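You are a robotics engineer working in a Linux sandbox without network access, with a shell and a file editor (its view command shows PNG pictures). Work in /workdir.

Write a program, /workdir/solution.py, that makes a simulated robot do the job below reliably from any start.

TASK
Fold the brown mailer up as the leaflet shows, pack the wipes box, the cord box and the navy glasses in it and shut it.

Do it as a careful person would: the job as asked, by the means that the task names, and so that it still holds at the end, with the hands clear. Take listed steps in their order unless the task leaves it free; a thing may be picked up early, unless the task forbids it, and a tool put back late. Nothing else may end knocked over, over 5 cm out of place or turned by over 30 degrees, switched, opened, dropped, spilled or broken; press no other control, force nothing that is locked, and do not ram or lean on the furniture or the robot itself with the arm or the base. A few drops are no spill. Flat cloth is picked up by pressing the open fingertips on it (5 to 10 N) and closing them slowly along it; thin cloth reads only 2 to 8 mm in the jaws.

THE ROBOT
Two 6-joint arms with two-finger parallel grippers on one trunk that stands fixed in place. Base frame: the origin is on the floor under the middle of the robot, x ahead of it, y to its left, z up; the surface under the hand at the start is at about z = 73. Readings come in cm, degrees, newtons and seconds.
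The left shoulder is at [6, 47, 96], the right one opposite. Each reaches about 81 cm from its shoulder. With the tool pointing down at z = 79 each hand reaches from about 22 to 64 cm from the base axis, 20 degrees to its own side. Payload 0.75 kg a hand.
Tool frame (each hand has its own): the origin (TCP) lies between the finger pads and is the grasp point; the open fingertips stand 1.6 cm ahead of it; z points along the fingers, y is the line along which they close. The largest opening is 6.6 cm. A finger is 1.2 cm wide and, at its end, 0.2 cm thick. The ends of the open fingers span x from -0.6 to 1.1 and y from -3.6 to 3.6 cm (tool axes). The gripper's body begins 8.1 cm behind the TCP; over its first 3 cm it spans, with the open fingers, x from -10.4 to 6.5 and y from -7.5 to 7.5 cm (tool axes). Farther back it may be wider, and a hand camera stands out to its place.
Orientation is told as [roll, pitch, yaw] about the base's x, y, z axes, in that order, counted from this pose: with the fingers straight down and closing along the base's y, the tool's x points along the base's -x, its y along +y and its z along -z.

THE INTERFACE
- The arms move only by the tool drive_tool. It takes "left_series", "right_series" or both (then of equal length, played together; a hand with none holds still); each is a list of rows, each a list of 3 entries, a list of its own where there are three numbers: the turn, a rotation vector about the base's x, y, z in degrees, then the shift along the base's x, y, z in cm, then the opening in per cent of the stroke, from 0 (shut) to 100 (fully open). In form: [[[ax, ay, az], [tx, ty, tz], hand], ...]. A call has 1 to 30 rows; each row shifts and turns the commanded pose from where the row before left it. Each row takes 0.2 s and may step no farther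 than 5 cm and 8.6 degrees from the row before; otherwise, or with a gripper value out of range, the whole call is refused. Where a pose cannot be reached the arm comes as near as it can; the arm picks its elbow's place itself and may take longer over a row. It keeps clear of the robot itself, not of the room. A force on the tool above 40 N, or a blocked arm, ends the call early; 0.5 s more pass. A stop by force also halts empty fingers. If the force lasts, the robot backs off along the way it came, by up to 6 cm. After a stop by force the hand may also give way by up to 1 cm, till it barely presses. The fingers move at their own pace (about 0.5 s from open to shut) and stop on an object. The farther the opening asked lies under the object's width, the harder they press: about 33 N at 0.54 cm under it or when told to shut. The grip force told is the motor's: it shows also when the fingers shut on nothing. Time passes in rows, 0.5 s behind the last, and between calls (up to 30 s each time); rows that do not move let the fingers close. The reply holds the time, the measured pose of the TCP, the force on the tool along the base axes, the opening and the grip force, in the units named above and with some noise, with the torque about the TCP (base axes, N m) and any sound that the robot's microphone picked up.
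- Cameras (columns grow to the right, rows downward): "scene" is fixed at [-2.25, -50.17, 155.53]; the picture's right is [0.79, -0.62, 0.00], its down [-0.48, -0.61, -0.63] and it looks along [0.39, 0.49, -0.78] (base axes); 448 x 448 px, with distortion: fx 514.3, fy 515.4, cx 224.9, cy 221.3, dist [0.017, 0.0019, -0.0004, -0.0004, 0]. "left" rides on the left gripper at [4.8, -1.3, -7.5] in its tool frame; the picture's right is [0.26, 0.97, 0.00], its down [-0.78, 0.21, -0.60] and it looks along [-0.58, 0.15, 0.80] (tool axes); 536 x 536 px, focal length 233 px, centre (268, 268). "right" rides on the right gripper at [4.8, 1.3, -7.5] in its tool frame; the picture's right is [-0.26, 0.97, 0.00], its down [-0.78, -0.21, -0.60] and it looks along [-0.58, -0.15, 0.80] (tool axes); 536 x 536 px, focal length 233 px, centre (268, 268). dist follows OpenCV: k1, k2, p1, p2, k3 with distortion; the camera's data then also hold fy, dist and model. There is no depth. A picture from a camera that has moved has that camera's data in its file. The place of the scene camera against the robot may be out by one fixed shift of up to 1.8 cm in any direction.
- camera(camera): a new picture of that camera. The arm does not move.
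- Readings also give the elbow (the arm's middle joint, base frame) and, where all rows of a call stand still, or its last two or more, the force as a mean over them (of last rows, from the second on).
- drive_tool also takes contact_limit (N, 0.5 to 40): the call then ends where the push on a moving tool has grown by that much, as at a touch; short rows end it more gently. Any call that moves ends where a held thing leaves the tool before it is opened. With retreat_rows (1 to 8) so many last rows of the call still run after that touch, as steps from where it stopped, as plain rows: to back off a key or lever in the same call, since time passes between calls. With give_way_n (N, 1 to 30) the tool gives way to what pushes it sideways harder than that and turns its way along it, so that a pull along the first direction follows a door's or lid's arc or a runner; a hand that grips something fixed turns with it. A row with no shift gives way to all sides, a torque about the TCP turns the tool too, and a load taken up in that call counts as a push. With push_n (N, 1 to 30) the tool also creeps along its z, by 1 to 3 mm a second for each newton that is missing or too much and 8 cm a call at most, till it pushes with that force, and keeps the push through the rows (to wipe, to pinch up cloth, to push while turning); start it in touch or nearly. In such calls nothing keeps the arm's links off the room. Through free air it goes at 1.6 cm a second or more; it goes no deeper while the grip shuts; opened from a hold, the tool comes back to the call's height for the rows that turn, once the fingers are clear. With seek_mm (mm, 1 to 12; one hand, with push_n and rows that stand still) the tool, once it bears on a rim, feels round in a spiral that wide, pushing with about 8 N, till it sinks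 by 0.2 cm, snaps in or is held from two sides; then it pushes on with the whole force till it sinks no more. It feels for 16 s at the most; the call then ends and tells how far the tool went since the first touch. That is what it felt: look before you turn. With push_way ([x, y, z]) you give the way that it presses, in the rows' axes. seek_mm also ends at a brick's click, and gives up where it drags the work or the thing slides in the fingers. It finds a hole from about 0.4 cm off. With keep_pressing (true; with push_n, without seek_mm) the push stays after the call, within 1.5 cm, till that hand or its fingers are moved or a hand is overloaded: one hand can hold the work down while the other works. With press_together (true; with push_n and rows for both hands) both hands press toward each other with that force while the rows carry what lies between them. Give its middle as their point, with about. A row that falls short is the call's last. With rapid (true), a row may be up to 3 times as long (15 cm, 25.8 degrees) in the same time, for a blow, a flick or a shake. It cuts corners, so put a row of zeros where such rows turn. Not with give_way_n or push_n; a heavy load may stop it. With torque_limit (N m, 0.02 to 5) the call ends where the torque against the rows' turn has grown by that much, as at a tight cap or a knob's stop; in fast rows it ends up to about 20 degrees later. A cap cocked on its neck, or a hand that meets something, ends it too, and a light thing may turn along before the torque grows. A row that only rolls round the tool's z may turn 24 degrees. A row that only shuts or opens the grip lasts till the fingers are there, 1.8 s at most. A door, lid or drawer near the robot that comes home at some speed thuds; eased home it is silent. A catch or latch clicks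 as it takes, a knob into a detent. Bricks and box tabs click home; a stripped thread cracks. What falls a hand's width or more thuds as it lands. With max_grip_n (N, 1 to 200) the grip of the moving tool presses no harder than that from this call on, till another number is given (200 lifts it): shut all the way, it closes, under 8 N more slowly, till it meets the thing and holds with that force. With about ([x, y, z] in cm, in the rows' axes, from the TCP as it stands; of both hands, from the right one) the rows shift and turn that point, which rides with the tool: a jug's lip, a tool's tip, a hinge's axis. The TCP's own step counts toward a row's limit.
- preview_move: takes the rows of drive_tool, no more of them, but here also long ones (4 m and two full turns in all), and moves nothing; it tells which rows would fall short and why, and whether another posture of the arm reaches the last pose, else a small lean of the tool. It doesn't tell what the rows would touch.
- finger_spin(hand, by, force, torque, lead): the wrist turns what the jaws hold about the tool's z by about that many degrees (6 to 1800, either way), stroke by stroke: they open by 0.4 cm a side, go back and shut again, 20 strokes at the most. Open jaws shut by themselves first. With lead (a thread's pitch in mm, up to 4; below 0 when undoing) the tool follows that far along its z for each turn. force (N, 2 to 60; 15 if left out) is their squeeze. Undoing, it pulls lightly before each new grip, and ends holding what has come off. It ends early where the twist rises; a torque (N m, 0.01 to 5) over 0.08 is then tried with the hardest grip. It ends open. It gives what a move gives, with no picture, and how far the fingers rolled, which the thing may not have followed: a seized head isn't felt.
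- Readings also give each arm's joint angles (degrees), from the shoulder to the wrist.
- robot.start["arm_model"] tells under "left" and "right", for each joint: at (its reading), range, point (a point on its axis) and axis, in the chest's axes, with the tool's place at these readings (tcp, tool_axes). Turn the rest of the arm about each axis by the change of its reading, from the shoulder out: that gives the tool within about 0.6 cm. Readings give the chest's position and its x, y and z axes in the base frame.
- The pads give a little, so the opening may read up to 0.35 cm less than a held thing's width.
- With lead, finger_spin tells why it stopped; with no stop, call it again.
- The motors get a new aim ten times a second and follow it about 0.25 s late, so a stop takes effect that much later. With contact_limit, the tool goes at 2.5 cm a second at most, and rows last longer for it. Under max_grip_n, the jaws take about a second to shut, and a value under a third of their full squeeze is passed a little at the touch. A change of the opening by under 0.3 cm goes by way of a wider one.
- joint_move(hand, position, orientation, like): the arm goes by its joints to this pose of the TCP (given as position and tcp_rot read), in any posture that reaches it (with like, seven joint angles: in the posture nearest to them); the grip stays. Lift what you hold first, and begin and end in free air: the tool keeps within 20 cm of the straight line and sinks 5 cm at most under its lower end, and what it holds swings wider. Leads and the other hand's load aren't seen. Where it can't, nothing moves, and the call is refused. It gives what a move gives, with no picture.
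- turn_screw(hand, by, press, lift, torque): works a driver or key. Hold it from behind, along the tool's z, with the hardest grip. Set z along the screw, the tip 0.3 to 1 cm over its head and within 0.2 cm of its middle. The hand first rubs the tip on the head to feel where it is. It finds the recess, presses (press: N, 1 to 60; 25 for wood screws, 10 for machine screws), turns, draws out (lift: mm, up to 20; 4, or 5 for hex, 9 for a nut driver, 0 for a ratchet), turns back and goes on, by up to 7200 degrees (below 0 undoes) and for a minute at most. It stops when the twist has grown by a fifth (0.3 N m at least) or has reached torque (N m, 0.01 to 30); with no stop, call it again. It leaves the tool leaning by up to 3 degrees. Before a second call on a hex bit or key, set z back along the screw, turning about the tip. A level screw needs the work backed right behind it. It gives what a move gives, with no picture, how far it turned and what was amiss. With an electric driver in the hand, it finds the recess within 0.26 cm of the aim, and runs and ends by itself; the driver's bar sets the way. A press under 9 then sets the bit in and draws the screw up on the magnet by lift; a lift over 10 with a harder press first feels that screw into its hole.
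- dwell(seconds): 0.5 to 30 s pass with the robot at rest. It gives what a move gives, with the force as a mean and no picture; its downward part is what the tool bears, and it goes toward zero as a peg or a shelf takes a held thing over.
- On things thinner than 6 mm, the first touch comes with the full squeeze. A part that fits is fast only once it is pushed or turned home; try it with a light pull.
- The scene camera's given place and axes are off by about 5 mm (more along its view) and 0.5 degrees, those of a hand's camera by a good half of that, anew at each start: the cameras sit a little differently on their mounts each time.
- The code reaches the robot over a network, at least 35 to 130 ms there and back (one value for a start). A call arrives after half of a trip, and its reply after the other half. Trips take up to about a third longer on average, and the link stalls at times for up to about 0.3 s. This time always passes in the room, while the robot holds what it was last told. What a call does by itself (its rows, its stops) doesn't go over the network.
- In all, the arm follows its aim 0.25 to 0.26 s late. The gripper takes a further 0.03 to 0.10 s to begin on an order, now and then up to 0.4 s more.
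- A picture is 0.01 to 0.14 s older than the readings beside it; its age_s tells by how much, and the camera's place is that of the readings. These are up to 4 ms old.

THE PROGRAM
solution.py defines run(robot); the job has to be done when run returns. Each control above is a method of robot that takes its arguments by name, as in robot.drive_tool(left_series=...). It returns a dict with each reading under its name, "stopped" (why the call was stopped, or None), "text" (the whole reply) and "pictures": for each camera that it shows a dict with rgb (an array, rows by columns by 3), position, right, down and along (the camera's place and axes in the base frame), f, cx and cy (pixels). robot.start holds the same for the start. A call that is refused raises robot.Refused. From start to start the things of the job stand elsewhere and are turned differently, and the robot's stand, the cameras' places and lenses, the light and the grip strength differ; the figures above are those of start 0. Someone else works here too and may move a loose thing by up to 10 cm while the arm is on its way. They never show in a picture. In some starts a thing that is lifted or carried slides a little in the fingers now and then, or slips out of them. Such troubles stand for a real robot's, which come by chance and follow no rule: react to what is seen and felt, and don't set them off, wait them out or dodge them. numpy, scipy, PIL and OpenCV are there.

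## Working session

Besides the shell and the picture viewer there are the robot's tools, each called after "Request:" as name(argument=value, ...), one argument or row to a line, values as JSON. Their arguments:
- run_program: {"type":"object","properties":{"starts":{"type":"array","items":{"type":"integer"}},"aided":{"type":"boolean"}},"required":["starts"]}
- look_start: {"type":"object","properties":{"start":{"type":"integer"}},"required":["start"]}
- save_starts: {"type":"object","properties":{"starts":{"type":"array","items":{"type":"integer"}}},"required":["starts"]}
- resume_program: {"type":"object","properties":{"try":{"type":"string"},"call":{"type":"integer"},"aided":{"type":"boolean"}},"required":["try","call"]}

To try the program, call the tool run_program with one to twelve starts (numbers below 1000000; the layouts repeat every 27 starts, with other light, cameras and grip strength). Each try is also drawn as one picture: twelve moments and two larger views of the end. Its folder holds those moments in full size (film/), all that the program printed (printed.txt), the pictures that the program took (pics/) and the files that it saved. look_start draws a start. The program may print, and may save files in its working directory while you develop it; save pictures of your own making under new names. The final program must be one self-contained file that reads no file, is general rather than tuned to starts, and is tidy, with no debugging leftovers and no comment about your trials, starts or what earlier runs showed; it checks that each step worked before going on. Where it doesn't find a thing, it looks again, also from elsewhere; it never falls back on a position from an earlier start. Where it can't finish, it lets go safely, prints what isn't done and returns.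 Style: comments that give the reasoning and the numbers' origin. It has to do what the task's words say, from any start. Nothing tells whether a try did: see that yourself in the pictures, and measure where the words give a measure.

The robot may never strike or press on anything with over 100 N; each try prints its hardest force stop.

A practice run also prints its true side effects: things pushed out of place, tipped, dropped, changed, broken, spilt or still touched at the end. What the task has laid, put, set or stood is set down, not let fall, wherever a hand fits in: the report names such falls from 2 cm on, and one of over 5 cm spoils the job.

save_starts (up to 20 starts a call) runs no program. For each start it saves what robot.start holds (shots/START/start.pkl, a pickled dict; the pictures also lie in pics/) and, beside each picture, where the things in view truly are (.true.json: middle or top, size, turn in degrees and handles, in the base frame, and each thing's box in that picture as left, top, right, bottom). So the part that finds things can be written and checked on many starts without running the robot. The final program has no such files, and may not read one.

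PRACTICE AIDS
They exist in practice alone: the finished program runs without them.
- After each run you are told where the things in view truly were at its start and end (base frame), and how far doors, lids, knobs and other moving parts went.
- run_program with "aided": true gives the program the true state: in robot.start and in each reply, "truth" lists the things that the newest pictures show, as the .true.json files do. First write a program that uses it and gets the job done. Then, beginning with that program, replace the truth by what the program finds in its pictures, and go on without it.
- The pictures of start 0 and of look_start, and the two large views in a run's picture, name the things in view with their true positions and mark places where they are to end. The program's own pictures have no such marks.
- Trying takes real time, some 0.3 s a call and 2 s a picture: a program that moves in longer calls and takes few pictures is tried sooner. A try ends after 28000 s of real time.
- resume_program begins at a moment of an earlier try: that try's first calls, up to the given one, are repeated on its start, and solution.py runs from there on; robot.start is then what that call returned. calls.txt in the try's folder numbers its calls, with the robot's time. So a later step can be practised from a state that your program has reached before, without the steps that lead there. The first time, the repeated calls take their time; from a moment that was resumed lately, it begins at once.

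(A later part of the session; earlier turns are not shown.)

Request:
run_program(
  starts=[1,3,8,13,21,25],
  aided=true,
)

```text
start 1: the program ran to its end; ended at 655 s after 327 calls; force stops 3, the hardest at 47 N; side effects: order box is still touched; picture: runs/071_start1/film.png
truly, at the start (base frame, cm): brown mailer middle [31.5, 7.3, 73.1], turned -117.0 degrees; wipes box middle [56.3, -20.2, 73.8], turned 22.0 degrees; brown mailer inside top [31.9, 7.1, 73.3], turned -117.0 degrees; cord box middle [53.8, 30.1, 73.8], turned 8.0 degrees; navy glasses middle [35.1, -21.1, 74.3], turned -18.0 degrees; navy glasses right temple middle [34.9, -20.1, 73.8], turned to 87.6 degrees (shut 88.0, open 0.0); brown mailer right lid wing middle [41.1, -10.0, 73.1], turned to 0.0 degrees (shut 90.0, open 0.0); navy glasses left temple middle [35.8, -20.3, 73.2], turned to 85.0 degrees (shut 85.0, open 0.0); brown mailer right back ear middle [33.4, -6.9, 73.1], turned to 0.0 degrees (shut 90.0, open 0.0); brown mailer lid middle [46.2, -0.2, 73.1], turned to -0.0 degrees (shut 90.0, open 0.0); brown mailer right wall top middle [24.0, -7.4, 73.1], turned to -0.0 degrees (shut 90.0, open 0.0); brown mailer right inner wall middle [22.5, -10.4, 73.1], turned to -0.0 degrees (shut 90.0, open 0.0); brown mailer right outer wall middle [25.6, -4.3, 73.1], turned to -0.0 degrees (shut 90.0, open 0.0); brown mailer left outer wall middle [37.4, 18.9, 73.1], turned to -0.0 degrees (shut 90.0, open 0.0); brown mailer left front ear middle [29.6, 21.5, 73.1], turned to -0.0 degrees (shut 90.0, open 0.0); brown mailer tuck flap middle [53.1, -3.7, 73.1], turned to -0.0 degrees (shut 90.0, open 0.0)
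truly, at the end (base frame, cm): brown mailer middle [39.2, 3.7, 73.1], turned -91.0 degrees; wipes box middle [56.3, -20.2, 73.8], turned 22.0 degrees; brown mailer inside top [39.6, 3.7, 73.3], turned -91.0 degrees; cord box middle [53.8, 30.1, 73.8], turned 8.0 degrees; navy glasses middle [31.9, -27.0, 74.3], turned -15.0 degrees; brown mailer front wall middle [32.8, 3.8, 76.0], turned to 67.5 degrees (shut 90.0, open 0.0); brown mailer right front ear middle [34.8, -5.9, 76.8], turned to 86.4 degrees (shut 90.0, open 0.0); brown mailer back wall middle [46.6, 3.6, 75.4], turned to 45.3 degrees (shut 90.0, open 0.0); brown mailer right back ear middle [44.7, -6.5, 76.8], turned to 74.4 degrees (shut 90.0, open 0.0); brown mailer right outer wall middle [39.0, -9.3, 73.2], turned to 0.7 degrees (shut 90.0, open 0.0); brown mailer left front ear middle [35.1, 13.4, 76.8], turned to 85.3 degrees (shut 90.0, open 0.0); brown mailer left inner wall middle [39.3, 13.2, 80.1], turned to 65.3 degrees (shut 90.0, open 0.0); brown mailer left outer wall middle [39.4, 15.0, 76.0], turned to 62.8 degrees (shut 90.0, open 0.0); brown mailer left back ear middle [45.0, 13.4, 76.9], turned to 80.5 degrees (shut 90.0, open 0.0); brown mailer lid middle [53.3, 3.4, 79.8], turned to -19.9 degrees (shut 90.0, open 0.0); brown mailer left wall top middle [39.4, 16.3, 79.1], turned to 40.0 degrees (shut 90.0, open 0.0)
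truly, parts that move: navy glasses right temple turns from 88 (shut) to 0 (open) degrees: 87.6 at the start, 87.6 to 87.6 on the way, 87.6 at the end; brown mailer right lid wing turns from 90 (shut) to 0 (open) degrees: 0 at the start, 0 to 1.3 on the way, 1 at the end; navy glasses left temple turns from 85 (shut) to 0 (open) degrees: 85 at the start, 84.9 to 85 on the way, 85 at the end; brown mailer right back ear turns from 90 (shut) to 0 (open) degrees: 0 at the start, -67.4 to 148 on the way, 74.4 at the end; brown mailer lid turns from 90 (shut) to 0 (open) degrees: -0 at the start, -47.6 to 41.9 on the way, -19.9 at the end; brown mailer right wall top turns from 90 (shut) to 0 (open) degrees: -0 at the start, -1 to 0.8 on the way, 0 at the end; brown mailer right inner wall turns from 90 (shut) to 0 (open) degrees: -0 at the start, -0.4 to 1.3 on the way, 0.4 at the end; brown mailer right outer wall turns from 90 (shut) to 0 (open) degrees: -0 at the start, -0.6 to 4.2 on the way, 0.7 at the end
ABORT could not roll side 655s real 906s; roll_side(1,) 1 halted roll_side(1,) 2 halted roll_side(1,) 3 halted

start 3: the program ran to its end; ended at 700 s after 346 calls; force stops 2, the hardest at 42 N; side effects: order box is still touched; picture: runs/071_start3/film.png
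truly, at the start (base frame, cm): brown mailer middle [27.5, -12.6, 73.1], turned -57.0 degrees; wipes box middle [51.7, -40.2, 73.8], turned -166.0 degrees; brown mailer inside top [27.8, -12.4, 73.3], turned -57.0 degrees; navy glasses middle [34.6, -40.8, 74.3], turned -25.0 degrees; brown mailer left back ear middle [28.0, 1.7, 73.1], turned to 0.0 degrees (shut 90.0, open 0.0); brown mailer left outer wall middle [20.4, -1.7, 73.1], turned to -0.0 degrees (shut 90.0, open 0.0); brown mailer back wall middle [34.5, -8.1, 73.1], turned to -0.0 degrees (shut 90.0, open 0.0); brown mailer left lid wing middle [35.3, 5.5, 73.1], turned to 0.0 degrees (shut 90.0, open 0.0); brown mailer left wall top middle [18.5, 1.2, 73.1], turned to -0.0 degrees (shut 90.0, open 0.0); brown mailer lid middle [41.3, -3.7, 73.1], turned to -0.0 degrees (shut 90.0, open 0.0); brown mailer left inner wall middle [16.7, 4.1, 73.1], turned to -0.0 degrees (shut 90.0, open 0.0); brown mailer front wall middle [20.5, -17.1, 73.1], turned to 0.0 degrees (shut 90.0, open 0.0); navy glasses right temple middle [34.5, -39.8, 73.8], turned to 87.6 degrees (shut 88.0, open 0.0); brown mailer tuck flap middle [47.8, 0.5, 73.1], turned to -0.0 degrees (shut 90.0, open 0.0); navy glasses left temple middle [35.4, -40.2, 73.2], turned to 85.0 degrees (shut 85.0, open 0.0); brown mailer right back ear middle [40.7, -18.1, 73.1], turned to 0.0 degrees (shut 90.0, open 0.0)
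truly, at the end (base frame, cm): brown mailer middle [38.5, -3.3, 73.1], turned -90.0 degrees; wipes box middle [51.7, -40.2, 73.8], turned -166.0 degrees; brown mailer inside top [38.9, -3.3, 73.3], turned -90.0 degrees; navy glasses middle [34.6, -40.8, 74.3], turned -25.0 degrees; brown mailer left front ear middle [35.1, 6.3, 76.5], turned to 85.9 degrees (shut 90.0, open 0.0); brown mailer front wall middle [32.9, -3.3, 76.2], turned to 80.8 degrees (shut 90.0, open 0.0); brown mailer left back ear middle [42.0, 6.7, 76.4], turned to 76.4 degrees (shut 90.0, open 0.0); brown mailer back wall middle [44.2, -3.3, 76.3], turned to 81.6 degrees (shut 90.0, open 0.0); brown mailer left outer wall middle [38.5, 9.7, 73.2], turned to 0.5 degrees (shut 90.0, open 0.0); brown mailer lid middle [46.9, -3.3, 83.8], turned to -19.1 degrees (shut 90.0, open 0.0); brown mailer left lid wing middle [46.9, 7.7, 83.8], turned to 0.2 degrees (shut 90.0, open 0.0); brown mailer right front ear middle [35.1, -13.1, 76.5], turned to 84.0 degrees (shut 90.0, open 0.0); brown mailer right back ear middle [41.9, -13.2, 76.4], turned to 79.7 degrees (shut 90.0, open 0.0); brown mailer left inner wall middle [38.5, 16.6, 73.3], turned to 0.3 degrees (shut 90.0, open 0.0); brown mailer right lid wing middle [46.9, -14.3, 83.8], turned to 0.5 degrees (shut 90.0, open 0.0); brown mailer right inner wall middle [38.6, -14.3, 79.9], turned to 69.5 degrees (shut 90.0, open 0.0)
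truly, parts that move: brown mailer left back ear turns from 90 (shut) to 0 (open) degrees: 0 at the start, -72.2 to 150.6 on the way, 76.4 at the end; brown mailer left outer wall turns from 90 (shut) to 0 (open) degrees: -0 at the start, -0.1 to 3.7 on the way, 0.5 at the end; brown mailer back wall turns from 90 (shut) to 0 (open) degrees: -0 at the start, -0 to 161.8 on the way, 81.6 at the end; brown mailer left lid wing turns from 90 (shut) to 0 (open) degrees: 0 at the start, 0 to 0.3 on the way, 0.2 at the end; brown mailer left wall top turns from 90 (shut) to 0 (open) degrees: -0 at the start, -1.2 to 0.8 on the way, 0.3 at the end; brown mailer lid turns from 90 (shut) to 0 (open) degrees: -0 at the start, -48 to 42.5 on the way, -19.1 at the end; brown mailer left inner wall turns from 90 (shut) to 0 (open) degrees: -0 at the start, -0 to 1.4 on the way, 0.3 at the end; brown mailer front wall turns from 90 (shut) to 0 (open) degrees: 0 at the start, 0 to 156.1 on the way, 80.8 at the end
ABORT could not roll side 699s real 992s; roll_side(-1,) 1 halted roll_side(-1,) 2 roll_side(-1,) 3 halted

start 8: the program ran to its end; ended at 1184 s after 605 calls; force stops 0; side effects: none; picture: runs/071_start8/film.png
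truly, at the start (base frame, cm): brown mailer middle [30.4, -3.4, 73.1], turned -73.0 degrees; wipes box middle [55.4, -19.9, 73.8], turned 40.0 degrees; brown mailer inside top [30.7, -3.3, 73.3], turned -73.0 degrees; cord box middle [46.8, 27.8, 73.8], turned 165.0 degrees; navy glasses middle [40.0, -29.7, 74.3], turned 19.0 degrees; brown mailer left back ear middle [34.7, 10.2, 73.1], turned to 0.0 degrees (shut 90.0, open 0.0); brown mailer back wall middle [38.3, -1.0, 73.1], turned to -0.0 degrees (shut 90.0, open 0.0); brown mailer right wall top middle [35.2, -19.2, 73.1], turned to -0.0 degrees (shut 90.0, open 0.0); brown mailer left outer wall middle [26.6, 9.0, 73.1], turned to -0.0 degrees (shut 90.0, open 0.0); brown mailer right outer wall middle [34.2, -15.8, 73.1], turned to -0.0 degrees (shut 90.0, open 0.0); brown mailer right inner wall middle [36.2, -22.4, 73.1], turned to -0.0 degrees (shut 90.0, open 0.0); brown mailer left lid wing middle [42.9, 11.9, 73.1], turned to 0.0 degrees (shut 90.0, open 0.0); brown mailer right back ear middle [41.6, -12.3, 73.1], turned to 0.0 degrees (shut 90.0, open 0.0); brown mailer left wall top middle [25.5, 12.4, 73.1], turned to -0.0 degrees (shut 90.0, open 0.0); navy glasses right temple middle [39.2, -29.0, 73.8], turned to 87.6 degrees (shut 88.0, open 0.0); brown mailer lid middle [46.1, 1.4, 73.1], turned to -0.0 degrees (shut 90.0, open 0.0)
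truly, at the end (base frame, cm): brown mailer right wall top middle [39.2, -8.4, 79.4], turned to 93.9 degrees (shut 90.0, open 0.0); brown mailer left wall top middle [39.3, 10.6, 79.5], turned to 86.5 degrees (shut 90.0, open 0.0); brown mailer right outer wall middle [39.2, -8.8, 76.3], turned to 89.6 degrees (shut 90.0, open 0.0); brown mailer right lid wing middle [39.4, -7.1, 77.0], turned to 103.0 degrees (shut 90.0, open 0.0); brown mailer right inner wall middle [39.2, -8.0, 76.3], turned to 85.4 degrees (shut 90.0, open 0.0); brown mailer left outer wall middle [39.3, 11.0, 76.3], turned to 89.6 degrees (shut 90.0, open 0.0); brown mailer left lid wing middle [39.4, 9.5, 76.9], turned to 96.8 degrees (shut 90.0, open 0.0); brown mailer left inner wall middle [39.3, 10.2, 76.4], turned to 92.9 degrees (shut 90.0, open 0.0); brown mailer lid middle [39.3, 1.1, 79.2], turned to 91.4 degrees (shut 90.0, open 0.0); brown mailer back wall middle [44.3, 1.1, 76.3], turned to 91.2 degrees (shut 90.0, open 0.0); brown mailer tuck flap middle [34.4, 1.1, 76.2], turned to 88.1 degrees (shut 90.0, open 0.0); brown mailer front wall middle [33.9, 1.1, 76.3], turned to 86.6 degrees (shut 90.0, open 0.0); sun stick middle [26.3, -46.5, 74.2], turned -94.0 degrees; orange sunglasses middle [34.6, -49.9, 73.9], turned -87.0 degrees; leaflet middle [74.1, 0.7, 86.3], turned -96.0 degrees; blue tray middle [49.5, -50.0, 74.7], turned -90.0 degrees
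truly, parts that move: brown mailer left back ear turns from 90 (shut) to 0 (open) degrees: 0 at the start, -67 to 150.3 on the way, 89.5 at the end; brown mailer back wall turns from 90 (shut) to 0 (open) degrees: -0 at the start, -0 to 160.9 on the way, 91.2 at the end; brown mailer right wall top turns from 90 (shut) to 0 (open) degrees: -0 at the start, -1.2 to 98 on the way, 93.9 at the end; brown mailer left outer wall turns from 90 (shut) to 0 (open) degrees: -0 at the start, -0.1 to 90.4 on the way, 89.6 at the end; brown mailer right outer wall turns from 90 (shut) to 0 (open) degrees: -0 at the start, -0.7 to 90.4 on the way, 89.6 at the end; brown mailer right inner wall turns from 90 (shut) to 0 (open) degrees: -0 at the start, -0 to 110.1 on the way, 85.4 at the end; brown mailer left lid wing turns from 90 (shut) to 0 (open) degrees: 0 at the start, -1 to 172 on the way, 96.8 at the end; brown mailer right back ear turns from 90 (shut) to 0 (open) degrees: 0 at the start, -67 to 156.4 on the way, 89.5 at the end
END 1184s real 1836s; fold_ear(-1, 'back') 1 roll_side(1,) 1 roll_side(1,) 2 roll_side(1,) 3

start 13: the program ran to its end; ended at 629 s after 311 calls; force stops 3, the hardest at 42 N; side effects: order box is still touched; picture: runs/071_start13/film.png
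truly, at the start (base frame, cm): brown mailer middle [30.9, -3.3, 73.1], turned -117.0 degrees; wipes box middle [65.9, -27.4, 73.8], turned -81.0 degrees; brown mailer inside top [31.3, -3.4, 73.3], turned -117.0 degrees; cord box middle [54.0, 20.9, 73.8], turned -30.0 degrees; navy glasses middle [44.1, -34.1, 74.3], turned -17.0 degrees; brown mailer right lid wing middle [40.6, -20.5, 73.1], turned to 0.0 degrees (shut 90.0, open 0.0); brown mailer right back ear middle [32.9, -17.4, 73.1], turned to 0.0 degrees (shut 90.0, open 0.0); navy glasses right temple middle [43.8, -33.1, 73.8], turned to 87.6 degrees (shut 88.0, open 0.0); brown mailer right wall top middle [23.5, -18.0, 73.1], turned to -0.0 degrees (shut 90.0, open 0.0); brown mailer right outer wall middle [25.0, -14.9, 73.1], turned to -0.0 degrees (shut 90.0, open 0.0); brown mailer right inner wall middle [21.9, -21.0, 73.1], turned to -0.0 degrees (shut 90.0, open 0.0); navy glasses left temple middle [44.8, -33.4, 73.2], turned to 85.0 degrees (shut 85.0, open 0.0); brown mailer lid middle [45.6, -10.7, 73.1], turned to -0.0 degrees (shut 90.0, open 0.0); brown mailer back wall middle [38.3, -7.0, 73.1], turned to -0.0 degrees (shut 90.0, open 0.0); brown mailer tuck flap middle [52.5, -14.2, 73.1], turned to -0.0 degrees (shut 90.0, open 0.0); brown mailer left front ear middle [29.0, 10.9, 73.1], turned to -0.0 degrees (shut 90.0, open 0.0)
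truly, at the end (base frame, cm): brown mailer middle [39.4, -0.3, 73.1], turned -88.0 degrees; wipes box middle [65.9, -27.4, 73.8], turned -81.0 degrees; brown mailer inside top [39.8, -0.3, 73.3], turned -88.0 degrees; cord box middle [54.0, 20.9, 73.8], turned -30.0 degrees; navy glasses middle [44.1, -34.1, 74.3], turned -17.0 degrees; brown mailer front wall middle [33.8, -0.5, 76.2], turned to 80.6 degrees (shut 90.0, open 0.0); brown mailer left front ear middle [35.7, 9.2, 76.5], turned to 86.2 degrees (shut 90.0, open 0.0); brown mailer back wall middle [45.0, -0.1, 76.3], turned to 82.0 degrees (shut 90.0, open 0.0); brown mailer left back ear middle [42.5, 9.9, 76.4], turned to 74.6 degrees (shut 90.0, open 0.0); brown mailer left outer wall middle [39.0, 12.7, 73.2], turned to 0.7 degrees (shut 90.0, open 0.0); brown mailer left wall top middle [38.8, 16.2, 73.2], turned to 0.1 degrees (shut 90.0, open 0.0); brown mailer lid middle [47.7, 0.0, 83.9], turned to -18.1 degrees (shut 90.0, open 0.0); brown mailer right front ear middle [36.4, -10.2, 76.5], turned to 81.9 degrees (shut 90.0, open 0.0); brown mailer right back ear middle [43.2, -10.1, 76.4], turned to 80.1 degrees (shut 90.0, open 0.0); brown mailer left lid wing middle [47.2, 11.0, 83.9], turned to 0.7 degrees (shut 90.0, open 0.0); brown mailer right lid wing middle [48.0, -11.0, 83.9], turned to 1.1 degrees (shut 90.0, open 0.0)
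truly, parts that move: brown mailer right lid wing turns from 90 (shut) to 0 (open) degrees: 0 at the start, 0 to 7.1 on the way, 1.1 at the end; brown mailer right back ear turns from 90 (shut) to 0 (open) degrees: 0 at the start, -62.4 to 154.3 on the way, 80.1 at the end; navy glasses right temple turns from 88 (shut) to 0 (open) degrees: 87.6 at the start, 87.6 to 87.6 on the way, 87.6 at the end; brown mailer right wall top turns from 90 (shut) to 0 (open) degrees: -0 at the start, -1 to 70.1 on the way, 37.9 at the end; brown mailer right outer wall turns from 90 (shut) to 0 (open) degrees: -0 at the start, -0.1 to 91.4 on the way, 51.7 at the end; brown mailer right inner wall turns from 90 (shut) to 0 (open) degrees: -0 at the start, -0.1 to 115.6 on the way, 66.5 at the end; navy glasses left temple turns from 85 (shut) to 0 (open) degrees: 85 at the start, 85 to 85 on the way, 85 at the end; brown mailer lid turns from 90 (shut) to 0 (open) degrees: -0 at the start, -47.1 to 38.5 on the way, -18.1 at the end
ABORT could not roll side 628s real 876s; roll_side(-1,) 1 halted roll_side(-1,) 2 halted roll_side(-1,) 3 halted

start 21: the program ran to its end; ended at 601 s after 305 calls; force stops 3, the hardest at 43 N; side effects: order box is still touched; picture: runs/071_start21/film.png
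truly, at the start (base frame, cm): brown mailer middle [27.1, -0.9, 73.1], turned -107.0 degrees; wipes box middle [54.3, -26.0, 73.8], turned -55.0 degrees; brown mailer inside top [27.5, -1.0, 73.3], turned -107.0 degrees; cord box middle [54.0, 27.2, 73.8], turned 122.0 degrees; navy glasses middle [31.2, -33.4, 74.3], turned 30.0 degrees; brown mailer right lid wing middle [39.6, -16.3, 73.1], turned to 0.0 degrees (shut 90.0, open 0.0); brown mailer right back ear middle [31.5, -14.5, 73.1], turned to 0.0 degrees (shut 90.0, open 0.0); navy glasses right temple middle [30.3, -33.0, 73.8], turned to 87.6 degrees (shut 88.0, open 0.0); navy glasses left temple middle [31.1, -32.5, 73.2], turned to 85.0 degrees (shut 85.0, open 0.0); brown mailer left outer wall middle [31.0, 11.5, 73.1], turned to -0.0 degrees (shut 90.0, open 0.0); brown mailer left back ear middle [38.4, 7.9, 73.1], turned to 0.0 degrees (shut 90.0, open 0.0); brown mailer lid middle [42.8, -5.8, 73.1], turned to -0.0 degrees (shut 90.0, open 0.0); brown mailer left wall top middle [32.0, 14.8, 73.1], turned to -0.0 degrees (shut 90.0, open 0.0); brown mailer tuck flap middle [50.3, -8.0, 73.1], turned to -0.0 degrees (shut 90.0, open 0.0); brown mailer left inner wall middle [33.0, 18.1, 73.1], turned to -0.0 degrees (shut 90.0, open 0.0); brown mailer right wall top middle [22.3, -16.7, 73.1], turned to -0.0 degrees (shut 90.0, open 0.0)
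truly, at the end (base frame, cm): brown mailer middle [39.4, -0.6, 73.1], turned -93.0 degrees; wipes box middle [54.3, -26.0, 73.8], turned -55.0 degrees; brown mailer inside top [39.8, -0.6, 73.3], turned -93.0 degrees; cord box middle [54.0, 27.2, 73.8], turned 122.0 degrees; navy glasses middle [31.2, -33.4, 74.3], turned 30.0 degrees; brown mailer front wall middle [33.7, -0.3, 76.2], turned to 80.7 degrees (shut 90.0, open 0.0); brown mailer back wall middle [44.9, -0.9, 76.3], turned to 81.8 degrees (shut 90.0, open 0.0); brown mailer right front ear middle [35.4, -10.1, 76.5], turned to 85.5 degrees (shut 90.0, open 0.0); brown mailer right back ear middle [42.2, -10.8, 76.4], turned to 75.9 degrees (shut 90.0, open 0.0); brown mailer right outer wall middle [38.6, -13.6, 73.2], turned to 0.6 degrees (shut 90.0, open 0.0); brown mailer lid middle [47.6, -1.1, 83.9], turned to -18.2 degrees (shut 90.0, open 0.0); brown mailer left front ear middle [36.5, 9.3, 76.5], turned to 83.1 degrees (shut 90.0, open 0.0); brown mailer right wall top middle [38.4, -17.1, 73.2], turned to 0.2 degrees (shut 90.0, open 0.0); brown mailer left back ear middle [43.3, 9.1, 76.4], turned to 79.9 degrees (shut 90.0, open 0.0); brown mailer left outer wall middle [40.0, 11.2, 75.6], turned to 51.4 degrees (shut 90.0, open 0.0); brown mailer right lid wing middle [47.0, -12.1, 83.9], turned to 0.1 degrees (shut 90.0, open 0.0)
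truly, parts that move: brown mailer right lid wing turns from 90 (shut) to 0 (open) degrees: 0 at the start, 0 to 0.2 on the way, 0.1 at the end; brown mailer right back ear turns from 90 (shut) to 0 (open) degrees: 0 at the start, -60.7 to 150.7 on the way, 75.9 at the end; navy glasses right temple turns from 88 (shut) to 0 (open) degrees: 87.6 at the start, 87.6 to 87.6 on the way, 87.6 at the end; navy glasses left temple turns from 85 (shut) to 0 (open) degrees: 85 at the start, 85 to 85 on the way, 85 at the end; brown mailer left outer wall turns from 90 (shut) to 0 (open) degrees: -0 at the start, -0.1 to 90.5 on the way, 51.4 at the end; brown mailer left back ear turns from 90 (shut) to 0 (open) degrees: 0 at the start, -60.7 to 151.5 on the way, 79.9 at the end; brown mailer lid turns from 90 (shut) to 0 (open) degrees: -0 at the start, -45.9 to 39.8 on the way, -18.2 at the end; brown mailer left wall top turns from 90 (shut) to 0 (open) degrees: -0 at the start, -0.1 to 71.9 on the way, 38.6 at the end
ABORT could not roll side 601s real 880s; roll_side(1,) 1 halted roll_side(1,) 2 halted roll_side(1,) 3 halted

start 25: the program ran to its end; ended at 627 s after 327 calls; force stops 3, the hardest at 42 N; side effects: order box is still touched; picture: runs/071_start25/film.png
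truly, at the start (base frame, cm): brown mailer middle [26.0, 4.2, 73.1], turned -114.0 degrees; wipes box middle [47.3, -28.1, 73.8], turned 171.0 degrees; brown mailer inside top [26.4, 4.1, 73.3], turned -114.0 degrees; cord box middle [53.1, 21.9, 73.8], turned -31.0 degrees; navy glasses middle [31.2, -30.2, 74.3], turned 1.0 degrees; brown mailer left back ear middle [38.2, 11.7, 73.1], turned to 0.0 degrees (shut 90.0, open 0.0); brown mailer left lid wing middle [45.5, 7.7, 73.1], turned to 0.0 degrees (shut 90.0, open 0.0); brown mailer left outer wall middle [31.2, 16.1, 73.1], turned to -0.0 degrees (shut 90.0, open 0.0); brown mailer back wall middle [33.7, 0.9, 73.1], turned to -0.0 degrees (shut 90.0, open 0.0); brown mailer left wall top middle [32.6, 19.3, 73.1], turned to -0.0 degrees (shut 90.0, open 0.0); brown mailer lid middle [41.1, -2.4, 73.1], turned to -0.0 degrees (shut 90.0, open 0.0); brown mailer left inner wall middle [34.0, 22.4, 73.1], turned to -0.0 degrees (shut 90.0, open 0.0); brown mailer tuck flap middle [48.2, -5.5, 73.1], turned to -0.0 degrees (shut 90.0, open 0.0); brown mailer left front ear middle [23.3, 18.2, 73.1], turned to -0.0 degrees (shut 90.0, open 0.0); brown mailer right lid wing middle [36.7, -12.4, 73.1], turned to 0.0 degrees (shut 90.0, open 0.0); brown mailer right back ear middle [28.8, -9.8, 73.1], turned to 0.0 degrees (shut 90.0, open 0.0)
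truly, at the end (base frame, cm): brown mailer middle [39.0, -0.9, 73.1], turned -91.0 degrees; wipes box middle [47.3, -28.1, 73.8], turned 171.0 degrees; brown mailer inside top [39.4, -0.9, 73.3], turned -91.0 degrees; cord box middle [53.1, 21.9, 73.8], turned -31.0 degrees; navy glasses middle [31.2, -30.2, 74.3], turned 1.0 degrees; brown mailer front wall middle [33.3, -0.8, 76.2], turned to 80.6 degrees (shut 90.0, open 0.0); brown mailer back wall middle [44.5, -1.0, 76.3], turned to 83.0 degrees (shut 90.0, open 0.0); brown mailer right front ear middle [35.4, -10.5, 76.5], turned to 85.7 degrees (shut 90.0, open 0.0); brown mailer right back ear middle [42.1, -10.9, 76.4], turned to 79.0 degrees (shut 90.0, open 0.0); brown mailer right outer wall middle [38.7, -13.9, 73.2], turned to 0.6 degrees (shut 90.0, open 0.0); brown mailer lid middle [47.1, -1.1, 83.9], turned to -18.9 degrees (shut 90.0, open 0.0); brown mailer left front ear middle [35.8, 8.9, 76.5], turned to 83.6 degrees (shut 90.0, open 0.0); brown mailer left back ear middle [42.5, 8.9, 76.4], turned to 80.9 degrees (shut 90.0, open 0.0); brown mailer left outer wall middle [39.2, 10.9, 75.6], turned to 51.6 degrees (shut 90.0, open 0.0); brown mailer left inner wall middle [39.2, 10.1, 80.1], turned to 67.4 degrees (shut 90.0, open 0.0); brown mailer right lid wing middle [46.8, -12.1, 83.9], turned to 0.9 degrees (shut 90.0, open 0.0)
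truly, parts that move: brown mailer left back ear turns from 90 (shut) to 0 (open) degrees: 0 at the start, -55.7 to 151.2 on the way, 80.9 at the end; brown mailer left lid wing turns from 90 (shut) to 0 (open) degrees: 0 at the start, 0 to 1.5 on the way, 0.7 at the end; brown mailer left outer wall turns from 90 (shut) to 0 (open) degrees: -0 at the start, -0.1 to 91.3 on the way, 51.6 at the end; brown mailer back wall turns from 90 (shut) to 0 (open) degrees: -0 at the start, -0 to 157.4 on the way, 83 at the end; brown mailer left wall top turns from 90 (shut) to 0 (open) degrees: -0 at the start, -0.2 to 67.6 on the way, 35.9 at the end; brown mailer lid turns from 90 (shut) to 0 (open) degrees: -0 at the start, -47.8 to 40.3 on the way, -18.9 at the end; brown mailer left inner wall turns from 90 (shut) to 0 (open) degrees: -0 at the start, -0.1 to 117.2 on the way, 67.4 at the end; brown mailer tuck flap turns from 90 (shut) to 0 (open) degrees: -0 at the start, -1.4 to 2 on the way, -1.3 at the end
ABORT could not roll side 626s real 909s; roll_side(1,) 1 halted roll_side(1,) 2 halted roll_side(1,) 3 halted
```

```bash
cd /workdir; ./r 71_13 raise_front 22 130 | grep -E 'flat|look|52'; echo; ./r 71_13 "right_wall" 36 150 | grep -v held; echo; ./r 71_8 "raise_side" 48 150 | grep -v held
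```

```text
122 flat 12: r p[2.8 -4.7 3.8] e[-0.5 0.3 0.1] F[-8 -2 14] g6.51 | f=157 feL=-59 feR=-59
129 look: | f=80 feL=-33 feR=-33
144 look: | b=65 l=16
148 -52: l p[-1.3 6.5 14.7] e[-0.3 0.1 -0.5] F[-5 5 -1] g0.0 r p[0.5 -5.7 3.9] e[-0.2 -0.2 -0.4] F[6 -3 18] g0.0 | M(38.0,-0.8,-4.
152 held: l p[0.1 16.8 0.9] e[0.1 -0.1 -0. ] F[-4 6 27] g6.58 | M(37.7,-1.0,-3.0) b=147 l=-20 beL=-24 beR=-24
155 flat 12: r p[0.4 -5.5 3.2] e[0.9 0. 0.8] F[6 -2 22] g0.0 | b=150 beL=-31 beR=-31
156 flat 23: r p[0.2 -5.5 2.9] e[0.7 0. 0.4] F[11 1 27] g0.0 | b=153 beL=-43 beR=-43
157 flat 28: r p[-0.1 -5.5 2.5] e[0.4 0. -0. ] F[12 4 24] g0.0 | b=159 beL=-62 beR=-62
163 look: | M(37.3,-1.1,-3.9) f=78 b=90 l=-19 beL=-33 beR=-33
186 look: | beL=75


257 == raise_side(1,) 0 t512 |
263 65: l p[-0.7 4.7 8.3] e[-0.2 -0.2 -0.3] F[-1 1 6] g6.51 | b=79 beL=90 feL=90 oL=90 tL=63 iL=47
269 look: | beL=76 feL=86 oL=39 tL=26 iL=18
269 == roll_side(1,) 0 t535 |
272 86: l p[-1.5 10.3 7.6] e[0.1 -0.1 0.2] F[-2 2 1] g3.86 | beL=89 feL=89 oL=88 tL=36 iL=22
273 5.5: l p[-1.1 8.9 5.4] e[-0.1 -0.2 0. ] F[-2 1 4] g3.89 | oL=90 tL=59 iL=64
274 1.3: l p[0. 8.4 1.6] e[-0.1 -0.5 0.3] F[-2 1 3] g3.7 | oL=88 tL=71 iL=83
275 pinched: l p[-0.1 9.7 1.5] e[-0.1 0.2 -0.3] F[2 -10 0] g0.86 | M(38.3,1.2,-0.0) tL=68 iL=112
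276 slid: l p[0.1 9.7 0.3] e[-0.1 0.2 -0.3] F[-6 6 16] g0.88 | oL=90 tL=65 iL=115
284 look: | beL=79 feL=86 oL=51 tL=38 iL=68
284 == roll_side(1,) 1 t567 |
287 86: l p[-1.1 9.9 6.1] e[0. -0.2 0.4] F[-3 2 5] g3.89 | b=84 beL=129 oL=75 tL=42 iL=71
288 5.5: l p[-1.3 8.8 5.5] e[-0.3 -0.3 0.1] F[-2 1 6] g3.91 | b=86 beL=104 feL=89 oL=84 tL=38 iL=82
289 1.3: l p[-0. 8.7 1.4] e[-0.1 -0.2 0.1] F[-3 1 2] g3.7 | b=88 beL=89 oL=88 tL=56 iL=102
290 pinched: l p[-0.4 9.9 1.3] e[-0.3 0.4 -0.5] F[1 -12 -1] g0.84 | M(38.0,1.6,0.7) oL=90 tL=60 iL=119
291 slid: l p[-0.1 9.9 0.3] e[-0.4 0.5 -0.3] F[-6 7 18] g0.9 | tL=74 iL=106
299 look: | b=84 beL=82 feL=86 oL=51 tL=40 iL=70
299 == roll_side(1,) 2 t597 |
302 86: l p[-1. 9.9 5.9] e[0.1 -0.3 0.4] F[-2 3 5] g3.89 | b=89 beL=128 oL=73 tL=44 iL=72
303 5.5: l p[-1.2 8.8 5.4] e[-0.2 -0.3 0. ] F[-3 2 5] g3.91 | beL=89 feL=101 oL=83 tL=41 iL=82
304 1.3: l p[0. 8.7 1.4] e[-0. -0.2 0.1] F[0 2 1] g3.61 | feL=89 oL=88 tL=56 iL=102
305 pinched: l p[-0.3 9.8 1.3] e[-0.2 0.3 -0.5] F[1 -12 -2] g0.84 | M(37.7,1.9,1.8) oL=90 tL=61 iL=119
306 slid: l p[-0. 9.8 0.4] e[-0.3 0.3 -0.2] F[-6 6 16] g0.88 | tL=69 iL=111
314 look: | l=-20 beL=85 feL=86 oL=52 tL=40 iL=71
314 == roll_side(1,) 3 t626 |
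318 86: l p[-1. 10. 5.9] e[0.1 -0.2 0.4] F[-2 3 5] g3.89 | f=90 beL=87 feL=128 oL=71 iL=76
319 5.5: l p[-1.2 8.8 5.4] e[-0.3 -0.3 0. ] F[-2 1 6] g3.91 | f=88 feL=102 oL=82 iL=84
320 1.3: l p[-0. 8.6 1.3] e[-0.1 -0.3 0. ] F[-1 1 2] g3.59 | beL=89 feL=89 oL=88 tL=55 iL=102
321 pinched: l p[-0.4 9.9 1.2] e[-0.4 0.4 -0.6] F[1 -14 -7] g1.03 | M(37.4,2.2,2.9) oL=90 tL=61 iL=119
322 slid: l p[-0.2 9.9 0.4] e[-0.5 0.4 -0.2] F[-8 6 18] g0.88 | tL=73 iL=107
330 look: | tL=71
330 == seat_side(1,) 0 t656 |
335 dragged: l p[-0.2 7.7 7.4] e[-0.1 -0.1 0. ] F[-5 3 12] g0.0 r p[0.2 -16. 0.5] e[-0.1 0.1 0.1] F[1 5 7] g0.0 | M(38.4,0.9,-0.0) tL=76 iL=103
343 look: | tL=74 iL=105
  # 352 ['heard: click']
352 top: l p[-1.4 9.2 6.6] e[-0.1 -0.1 -0.2] F[-2 1 13] g0.0 | tL=87 iL=93
358 == lift_side(-1,) 0 t716 |
368 touch: r p[-2. -20.3 0.7] e[-0.2 -0.2 0.1] F[1 -1 11] g6.59 |
370 up: r p[-1.8 -17.5 4.1] e[-0.1 -0.1 0. ] F[-4 -10 7] g6.59 | tR=10 iR=42
377 look: | tR=-0 iR=17
377 == raise_side(-1,) 0 t756 |
381 65: r p[-0.8 -4.9 7.9] e[-0.3 -0. -0.7] F[-2 -1 4] g6.55 | b=87 feR=89 oR=88 tR=84 iR=36
387 look: | feR=85 oR=37 tR=35 iR=16
387 == roll_side(-1,) 0 t779 |
391 86: r p[-1.3 -10. 7.4] e[0.2 0.1 0.2] F[-2 -2 0] g3.89 | M(38.4,0.8,-0.8) beR=89 feR=89 oR=86 tR=52 iR=20
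392 5.5: r p[-1. -9. 5.2] e[-0. 0.1 -0.1] F[-2 -2 2] g3.91 | oR=90 tR=91 iR=32
```

```bash
cd /workdir && for s in 1 3 13 21 25; do echo "-- $s"; ./r 71_$s "raise_side" 12 150 | grep -v 'held\|==' | head -8; done; ./r 71_8 "^392" 9 150 | grep -v held;  ./r 71_13 "roll_side(-1,) 1" 7 170 | grep -v held; for s in 1 3 8 13 21 25; do ./r 71_$s "fold_ear" 40 150 | grep -E 'look|right_wall|pushed' | head -8| cut -d'|' -f2 | tr '\n' ';'; echo; done
```

```text
-- 1
264 65: l p[-0.6 4.7 8.3] e[-0.1 -0.2 -0.3] F[-2 0 4] g6.56 | b=80 beL=89 feL=89 oL=87 tL=72 iL=36
270 look: | beL=75 feL=84 oL=40 tL=33 iL=16
274 86: l p[-1.3 10. 7.3] e[0.2 -0.3 0. ] F[-2 2 0] g3.86 | b=78 beL=89 feL=89 oL=89 tL=47 iL=20
275 5.5: l p[-1. 8.7 5.2] e[-0. -0.4 -0.2] F[-2 3 4] g3.88 | beL=91 tL=74 iL=49
276 1.3: l p[0.2 8.3 1.3] e[0.1 -0.6 0. ] F[-2 0 2] g3.71 | beL=89 tL=72 iL=83
277 pinched: l p[-0.1 9.7 1.2] e[-0.1 0.2 -0.6] F[2 -11 -2] g0.87 | M(38.3,4.1,1.1) tL=68 iL=112
278 slid: l p[0.2 9.6 0.4] e[-0.1 0.2 -0.2] F[-7 6 18] g0.88 | b=80 tL=66 iL=114
286 look: | beL=78 feL=84 oL=61 tL=41 iL=67
-- 3
282 65: r p[-0.3 -4.8 8.3] e[0.2 0.1 -0.3] F[-1 -1 6] g6.52 | beR=99 feR=100 oR=92 tR=74 iR=32
288 look: | beR=78 feR=84 oR=39 tR=32 iR=13
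292 86: r p[-1.3 -10.2 7.7] e[0.2 0.1 0.2] F[-2 -3 0] g3.94 | beR=89 feR=89 oR=88 tR=44 iR=15
293 5.5: r p[-0.9 -8.9 5.4] e[0. 0.2 0.1] F[-1 0 3] g3.83 | oR=90 tR=63 iR=60
294 1.3: r p[0.1 -8.4 1.5] e[0. 0.5 0.2] F[-1 0 1] g3.62 | iR=92
295 pinched: r p[-0.1 -9.7 1.4] e[-0.1 -0.2 -0.4] F[2 11 -1] g0.86 | M(38.2,-3.5,-1.4) tR=67 iR=113
296 slid: r p[0.2 -9.7 0.4] e[-0.1 -0.2 -0.2] F[-5 -4 15] g0.88 |
304 look: | beR=78 feR=84 oR=50 tR=38 iR=67
-- 13
255 65: r p[-0.4 -5. 8.4] e[0.1 -0.1 -0.2] F[-2 -2 6] g6.54 | beR=97 feR=97 oR=91 tR=70 iR=37
261 look: | beR=79 feR=82 oR=41 tR=30 iR=15
264 86: r p[-1.6 -10.4 7.4] e[0. -0.1 0. ] F[-1 -2 1] g3.88 | f=78 beR=89 feR=89 oR=89 tR=42 iR=18
265 5.5: r p[-1.1 -9. 5.3] e[-0.2 0.1 -0.1] F[-1 -1 4] g3.92 | tR=60 iR=65
266 1.3: r p[-0.1 -8.6 1.4] e[-0.2 0.3 0.1] F[-1 -1 2] g3.67 | tR=70 iR=86
267 pinched: r p[-0.2 -9.8 1.3] e[-0.2 -0.3 -0.5] F[1 11 -1] g0.88 | M(38.3,-1.2,-1.7) tR=65 iR=115
268 slid: r p[0. -9.7 0.5] e[-0.2 -0.2 -0.1] F[-4 -5 17] g0.94 |
276 look: | beR=79 feR=82 oR=60 tR=39 iR=68
-- 21
248 65: l p[-0.5 4.9 8.5] e[-0. 0. -0.1] F[0 2 7] g6.53 | b=80 beL=91 feL=92 oL=90 tL=66 iL=39
254 look: | beL=77 feL=83 oL=40 tL=28 iL=16
257 86: l p[-1.5 10.3 7.5] e[0.1 -0.1 0.1] F[-1 3 0] g3.87 | f=79 beL=89 feL=89 oL=88 tL=41 iL=20
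258 5.5: l p[-1.1 8.9 5.4] e[-0.1 -0.2 0. ] F[-1 2 4] g3.89 | oL=90 tL=61 iL=63
259 1.3: l p[-0.1 8.4 1.5] e[-0.1 -0.5 0.2] F[-2 1 2] g3.65 | tL=72 iL=85
260 pinched: l p[-0.3 9.6 1.5] e[-0.2 0.1 -0.3] F[2 -9 0] g0.88 | M(38.6,1.2,0.5) tL=69 iL=111
261 slid: l p[-0.1 9.6 0.7] e[-0.3 0.1 0.1] F[-7 6 19] g0.88 | tL=66 iL=114
269 look: | beL=78 feL=83 oL=60 tL=39 iL=67
-- 25
266 65: l p[-0.6 5. 8.4] e[-0.1 0.1 -0.2] F[-1 2 7] g6.49 | b=80 beL=91 feL=92 oL=90 tL=68 iL=37
272 look: | beL=76 feL=84 oL=40 tL=29 iL=15
276 86: l p[-1.4 10.4 7.5] e[0.1 0.1 0.1] F[0 3 1] g3.84 | b=79 beL=89 feL=89 oL=88 tL=40 iL=19
277 5.5: l p[-0.9 8.8 5.3] e[0. -0.3 -0.1] F[-2 1 3] g3.88 | oL=90 tL=61 iL=63
278 1.3: l p[0. 8.6 1.4] e[-0. -0.3 0.1] F[0 1 1] g3.62 | tL=67 iL=91
279 pinched: l p[-0.2 9.6 1.4] e[-0.2 0.1 -0.4] F[1 -11 -1] g0.85 | M(38.1,0.5,1.0) tL=64 iL=115
280 slid: l p[0. 9.6 0.4] e[-0.2 0.2 -0.2] F[-5 4 15] g0.9 | tL=63 iL=117
288 look: | beL=78 feL=84 oL=59 tL=36 iL=70
392 5.5: r p[-1. -9. 5.2] e[-0. 0.1 -0.1] F[-2 -2 2] g3.91 | oR=90 tR=91 iR=32
393 1.3: r p[-0. -8.3 1.6] e[-0.1 0.6 0.3] F[-1 0 1] g3.57 | tR=98 iR=55
394 pinched: r p[0.1 -9.6 1.8] e[0.1 -0.2 0. ] F[2 8 -1] g0.86 | tR=70 iR=110
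  # 395 ['heard: click']
395 slid: r p[0.3 -9.6 0.7] e[0. -0.1 0.1] F[-4 -4 15] g0.88 | tR=82 iR=98
403 == seat_side(-1,) 0 t810 |
406 top: r p[-1.2 -9.2 6.5] e[0.1 0.1 -0.3] F[0 1 11] g0.0 | tR=95 iR=85
418 == pack('wipes box',) 0 t836 |
  421 wipes box at [ 55.4 -20.2] 38 err [-0.08 -0.13] -2
276 == roll_side(-1,) 1 t558 |
279 86: r p[-1. -9.9 6.1] e[0.1 0.2 0.4] F[-4 -5 8] g3.85 | f=83 b=83 beR=123 feR=126 oR=75 tR=42 iR=71
280 5.5: r p[-1.2 -8.6 5.7] e[-0.2 0.5 0.3] F[-3 -1 7] g3.88 | beR=89 feR=110 oR=86 tR=36 iR=82
  # 281 ['stopped in row 8 (right hand): the force on the tool passed its limit at 42 N (the readings are from after the stop); the commanded pose is now the measured one
281 !! halted t571 l p[-0.1 3.3 0.5] e[0. 0. 0.] F[-2 3 5] g0.0 r p[-0.4 -7.7 4.7] e[0. 0. 0.] F[0 0 1] g5.49 | tR=32 iR=88
282 1.3: r p[-0.3 -8. 4.7] e[0.1 -0.3 -0. ] F[0 0 0] g4.03 | M(38.4,-1.0,-0.7) feR=89 tR=45 iR=84
282 pinched: r p[-0.3 -8. 4.7] e[0.1 -0.3 -0. ] F[0 0 0] g4.03 |
 M(38.2,4.0,0.0); beR=75; feR=87; beL=75; feL=84; f=93; f=82; b=93;
 beL=77; feL=86; beR=77; feR=84; f=93; f=81; M(38.3,-3.3,-0.5) b=93; b=81;
 M(38.3,0.9,-0.3) b=90 beR=7; beR=79; feR=85; beL=76; feL=86; f=93; M(38.4,1.0,-0.8) f=87; b=93;
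 beL=75; feL=87; beR=79; feR=82; f=93; f=81; b=93; b=79;
 beR=76; feR=86; beL=77; feL=83; M(38.6,0.9,0.3) f=93; f=81; b=93; b=84;
 beR=79; feR=86; beL=76; feL=84; f=93; f=81; b=93; b=85;
```

```bash
cd /workdir && ./r 71_8 "pack('wipes" 70 160 | grep -v 'let go: |$'; ./r 71_8 "fold_ear" 7 150;  ./r 71_13 "fold_ear" 24 150 | grep -v 'held\|=='
```

```text
418 == pack('wipes box',) 0 t836 |
  421 wipes box at [ 55.4 -20.2] 38 err [-0.08 -0.13] -2
  423 wipes box at [ 55.6 -20.2] 42 err [ 0.12 -0.13] 2
430 grip: r p[17.4 -21. 0.4] e[-0.1 -0.2 -0.1] F[-1 -1 0] g4.94 |
439 set: r p[0.2 -3.3 0.9] e[-0.1 -0.2 0. ] F[-1 -2 0] g4.94 |
451 == pack('cord box',) 0 t883 |
  454 cord box at [47.  27.6] 166 err [ 0.08 -0.03] 1
  456 cord box at [47.2 27.6] 166 err [ 0.28 -0.03] 1
460 grip: l p[8.2 26.9 0.3] e[-0.3 -0. -0.3] F[3 -1 -1] g4.43 |
470 set: l p[0.3 3.4 0.7] e[-0. 0.3 -0.2] F[-1 2 1] g4.41 |
481 == pack('navy glasses',) 0 t928 |
  484 navy glasses at [ 40. -30.] 18 err [-0.08 -0.14] -1
  487 navy glasses at [ 39.8 -30. ] 18 err [-0.28 -0.14] -1
495 grip: r p[5. -29.7 1. ] e[0.1 0.1 0.1] F[-2 -1 1] g4.49 |
503 set: r p[0.2 -3.3 3. ] e[-0.2 -0.1 -0.1] F[-1 -1 5] g4.51 |
515 == crease_tuck(-1,) 0 t979 |
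517 pinch: l p[7.2 11.6 10.3] e[-0. -0. -0.1] F[-3 1 0] g0.21 | tilt1
520 pinch: r p[11.1 -4.7 18.8] e[0.2 -0.1 -0.1] F[0 -1 -1] g0.21 | tilt1
521 tuck: r p[6.1 -4.6 15.6] e[0.2 -0. 0.3] F[-1 -3 2] g0.21 | t=116
524 let go: | t=55
532 == fold_wing(1, False) 0 t1015 |
535 pinch: r p[7.6 -4.7 18.6] e[0.1 -0.1 -0.1] F[2 1 0] g0.21 |
538 pinch: l p[7.3 11.5 10.4] e[0.1 -0.1 0.1] F[4 -2 1] g0.21 |
542 let go: | M(38.3,0.6,-0.0) wL=45
547 105: l p[7. 8.5 11.4] e[0.3 0.4 -0.1] F[-3 3 2] g5.02 | wL=103
549 clip: l p[7.2 5.6 11.1] e[-0. 0.1 -0.1] F[-3 3 2] g0.65 | M(38.5,0.3,-0.0) wL=172
552 let go: | wL=97
559 == fold_wing(-1, True) 0 t1080 |
562 pinch: l p[7.4 4.6 18.5] e[0.1 0. -0.2] F[3 -1 0] g0.21 | M(38.4,0.3,1.0)
564 pinch: r p[7.1 -11.7 10.2] e[-0. -0.1 -0.2] F[-3 -2 0] g0.21 |
568 let go: | wR=45
571 105: r p[7.2 -8.7 11.5] e[0.5 -0.6 -0.1] F[-2 -3 0] g5.0 | M(38.5,0.5,1.0) t=54 wR=105
573 clip: r p[7.3 -5.6 11.4] e[0.1 -0.1 0.1] F[-2 -3 2] g0.69 | wR=172
575 let go: | M(38.6,0.7,-0.0)
576 58: r p[0.9 -5.4 9.4] e[-0.2 0. 0.2] F[0 0 6] g0.67 | M(38.7,0.8,-0.8) b=90 l=54
585 look: | M(39.6,1.1,-1.0) l=23 wR=103
585 == enter_tuck(-1,) 0 t1150 |
588 held: l p[-1.6 8.9 7.3] e[0.1 -0. -0. ] F[-2 1 20] g4.64 |
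592 112: r p[-0.5 -1. 9.8] e[0.1 -0. -0.1] F[-6 -3 4] g6.09 | l=52 t=115
593 entered: r p[-1.6 -1.1 8.3] e[0.4 -0.1 0.4] F[-2 -1 6] g4.47 | M(40.0,1.1,1.0) l=65
594 76: r p[-2.7 -1.4 8.1] e[0.7 -0.4 -0.1] F[0 -1 4] g6.05 | f=87 l=81 t=97
598 shut: r p[-3.4 -1.2 7.5] e[0.5 -0.3 0.4] F[-1 -3 16] g5.92 | M(39.5,1.2,-0.0) l=92 t=88
605 look: | M(39.4,0.9,-0.2)
605 END: |
163 == fold_ear(-1, 'back') 0 t307 |
166 dragged: l p[1.9 14.7 0.4] e[-0. -0. 0.] F[-7 4 15] g0.0 r p[1. -14.9 0.4] e[0.1 0.1 0. ] F[-7 -3 16] g0.0 | M(38.4,0.9,0.2)
176 held: l p[-0.1 3.3 0.3] e[0.1 0.1 -0. ] F[-3 1 22] g0.0 | b=88
180 160: r p[7.3 -9.8 2.9] e[3.7 -2.9 0.5] F[4 -10 5] g0.0 | M(39.1,1.4,5.7) b=95 l=-22 beR=33
186 look: | M(38.3,0.9,-0.3) b=90 beR=7
186 == fold_ear(-1, 'back') 1 t358 |
189 160: r p[3.8 -6.6 2.6] e[0.1 0.2 0.2] F[-2 -2 1] g0.0 | b=79 beR=156
166 dragged: l p[0.3 15.1 0.5] e[0.1 0.1 0.1] F[-5 2 14] g0.0 r p[1.9 -14.7 0.4] e[-0.3 0. -0. ] F[-9 -4 15] g0.0 | M(38.4,-1.0,-1.1)
180 160: l p[3.7 6.9 2.5] e[0.2 -0. 0.2] F[-2 2 1] g0.0 | b=79 beL=148
186 look: | beL=75
189 160: l p[-3.9 7.1 2.6] e[0.1 0.2 -0.1] F[3 0 2] g0.0 | f=76 feL=166
195 look: | feL=87
202 160: r p[4.1 -7. 2.5] e[0.2 -0.1 -0.1] F[-3 -2 0] g0.0 | b=72 l=-17 beR=154
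208 look: | beR=79
212 160: r p[-4.3 -6.8 2.6] e[-0.3 0.2 -0.1] F[0 0 1] g0.0 | f=65 feR=161
219 look: | feR=82
222 pushed: r p[-6.1 -8.4 2.7] e[-0.3 -0.2 -0.4] F[-5 -4 -3] g0.0 | f=93
228 look: | f=81
230 pushed: r p[5.9 -8.5 2.5] e[-0. -0.3 -0.5] F[6 2 -3] g0.0 | b=93
236 look: | b=79
239 touch: r p[-1.7 -20.1 0.6] e[0.1 0.1 0. ] F[1 1 4] g6.58 |
241 up: r p[-1.7 -17.7 3.9] e[0.1 -0.2 -0.1] F[-1 -7 6] g6.61 | tR=13 iR=37
248 look: | tR=-1 iR=14
```

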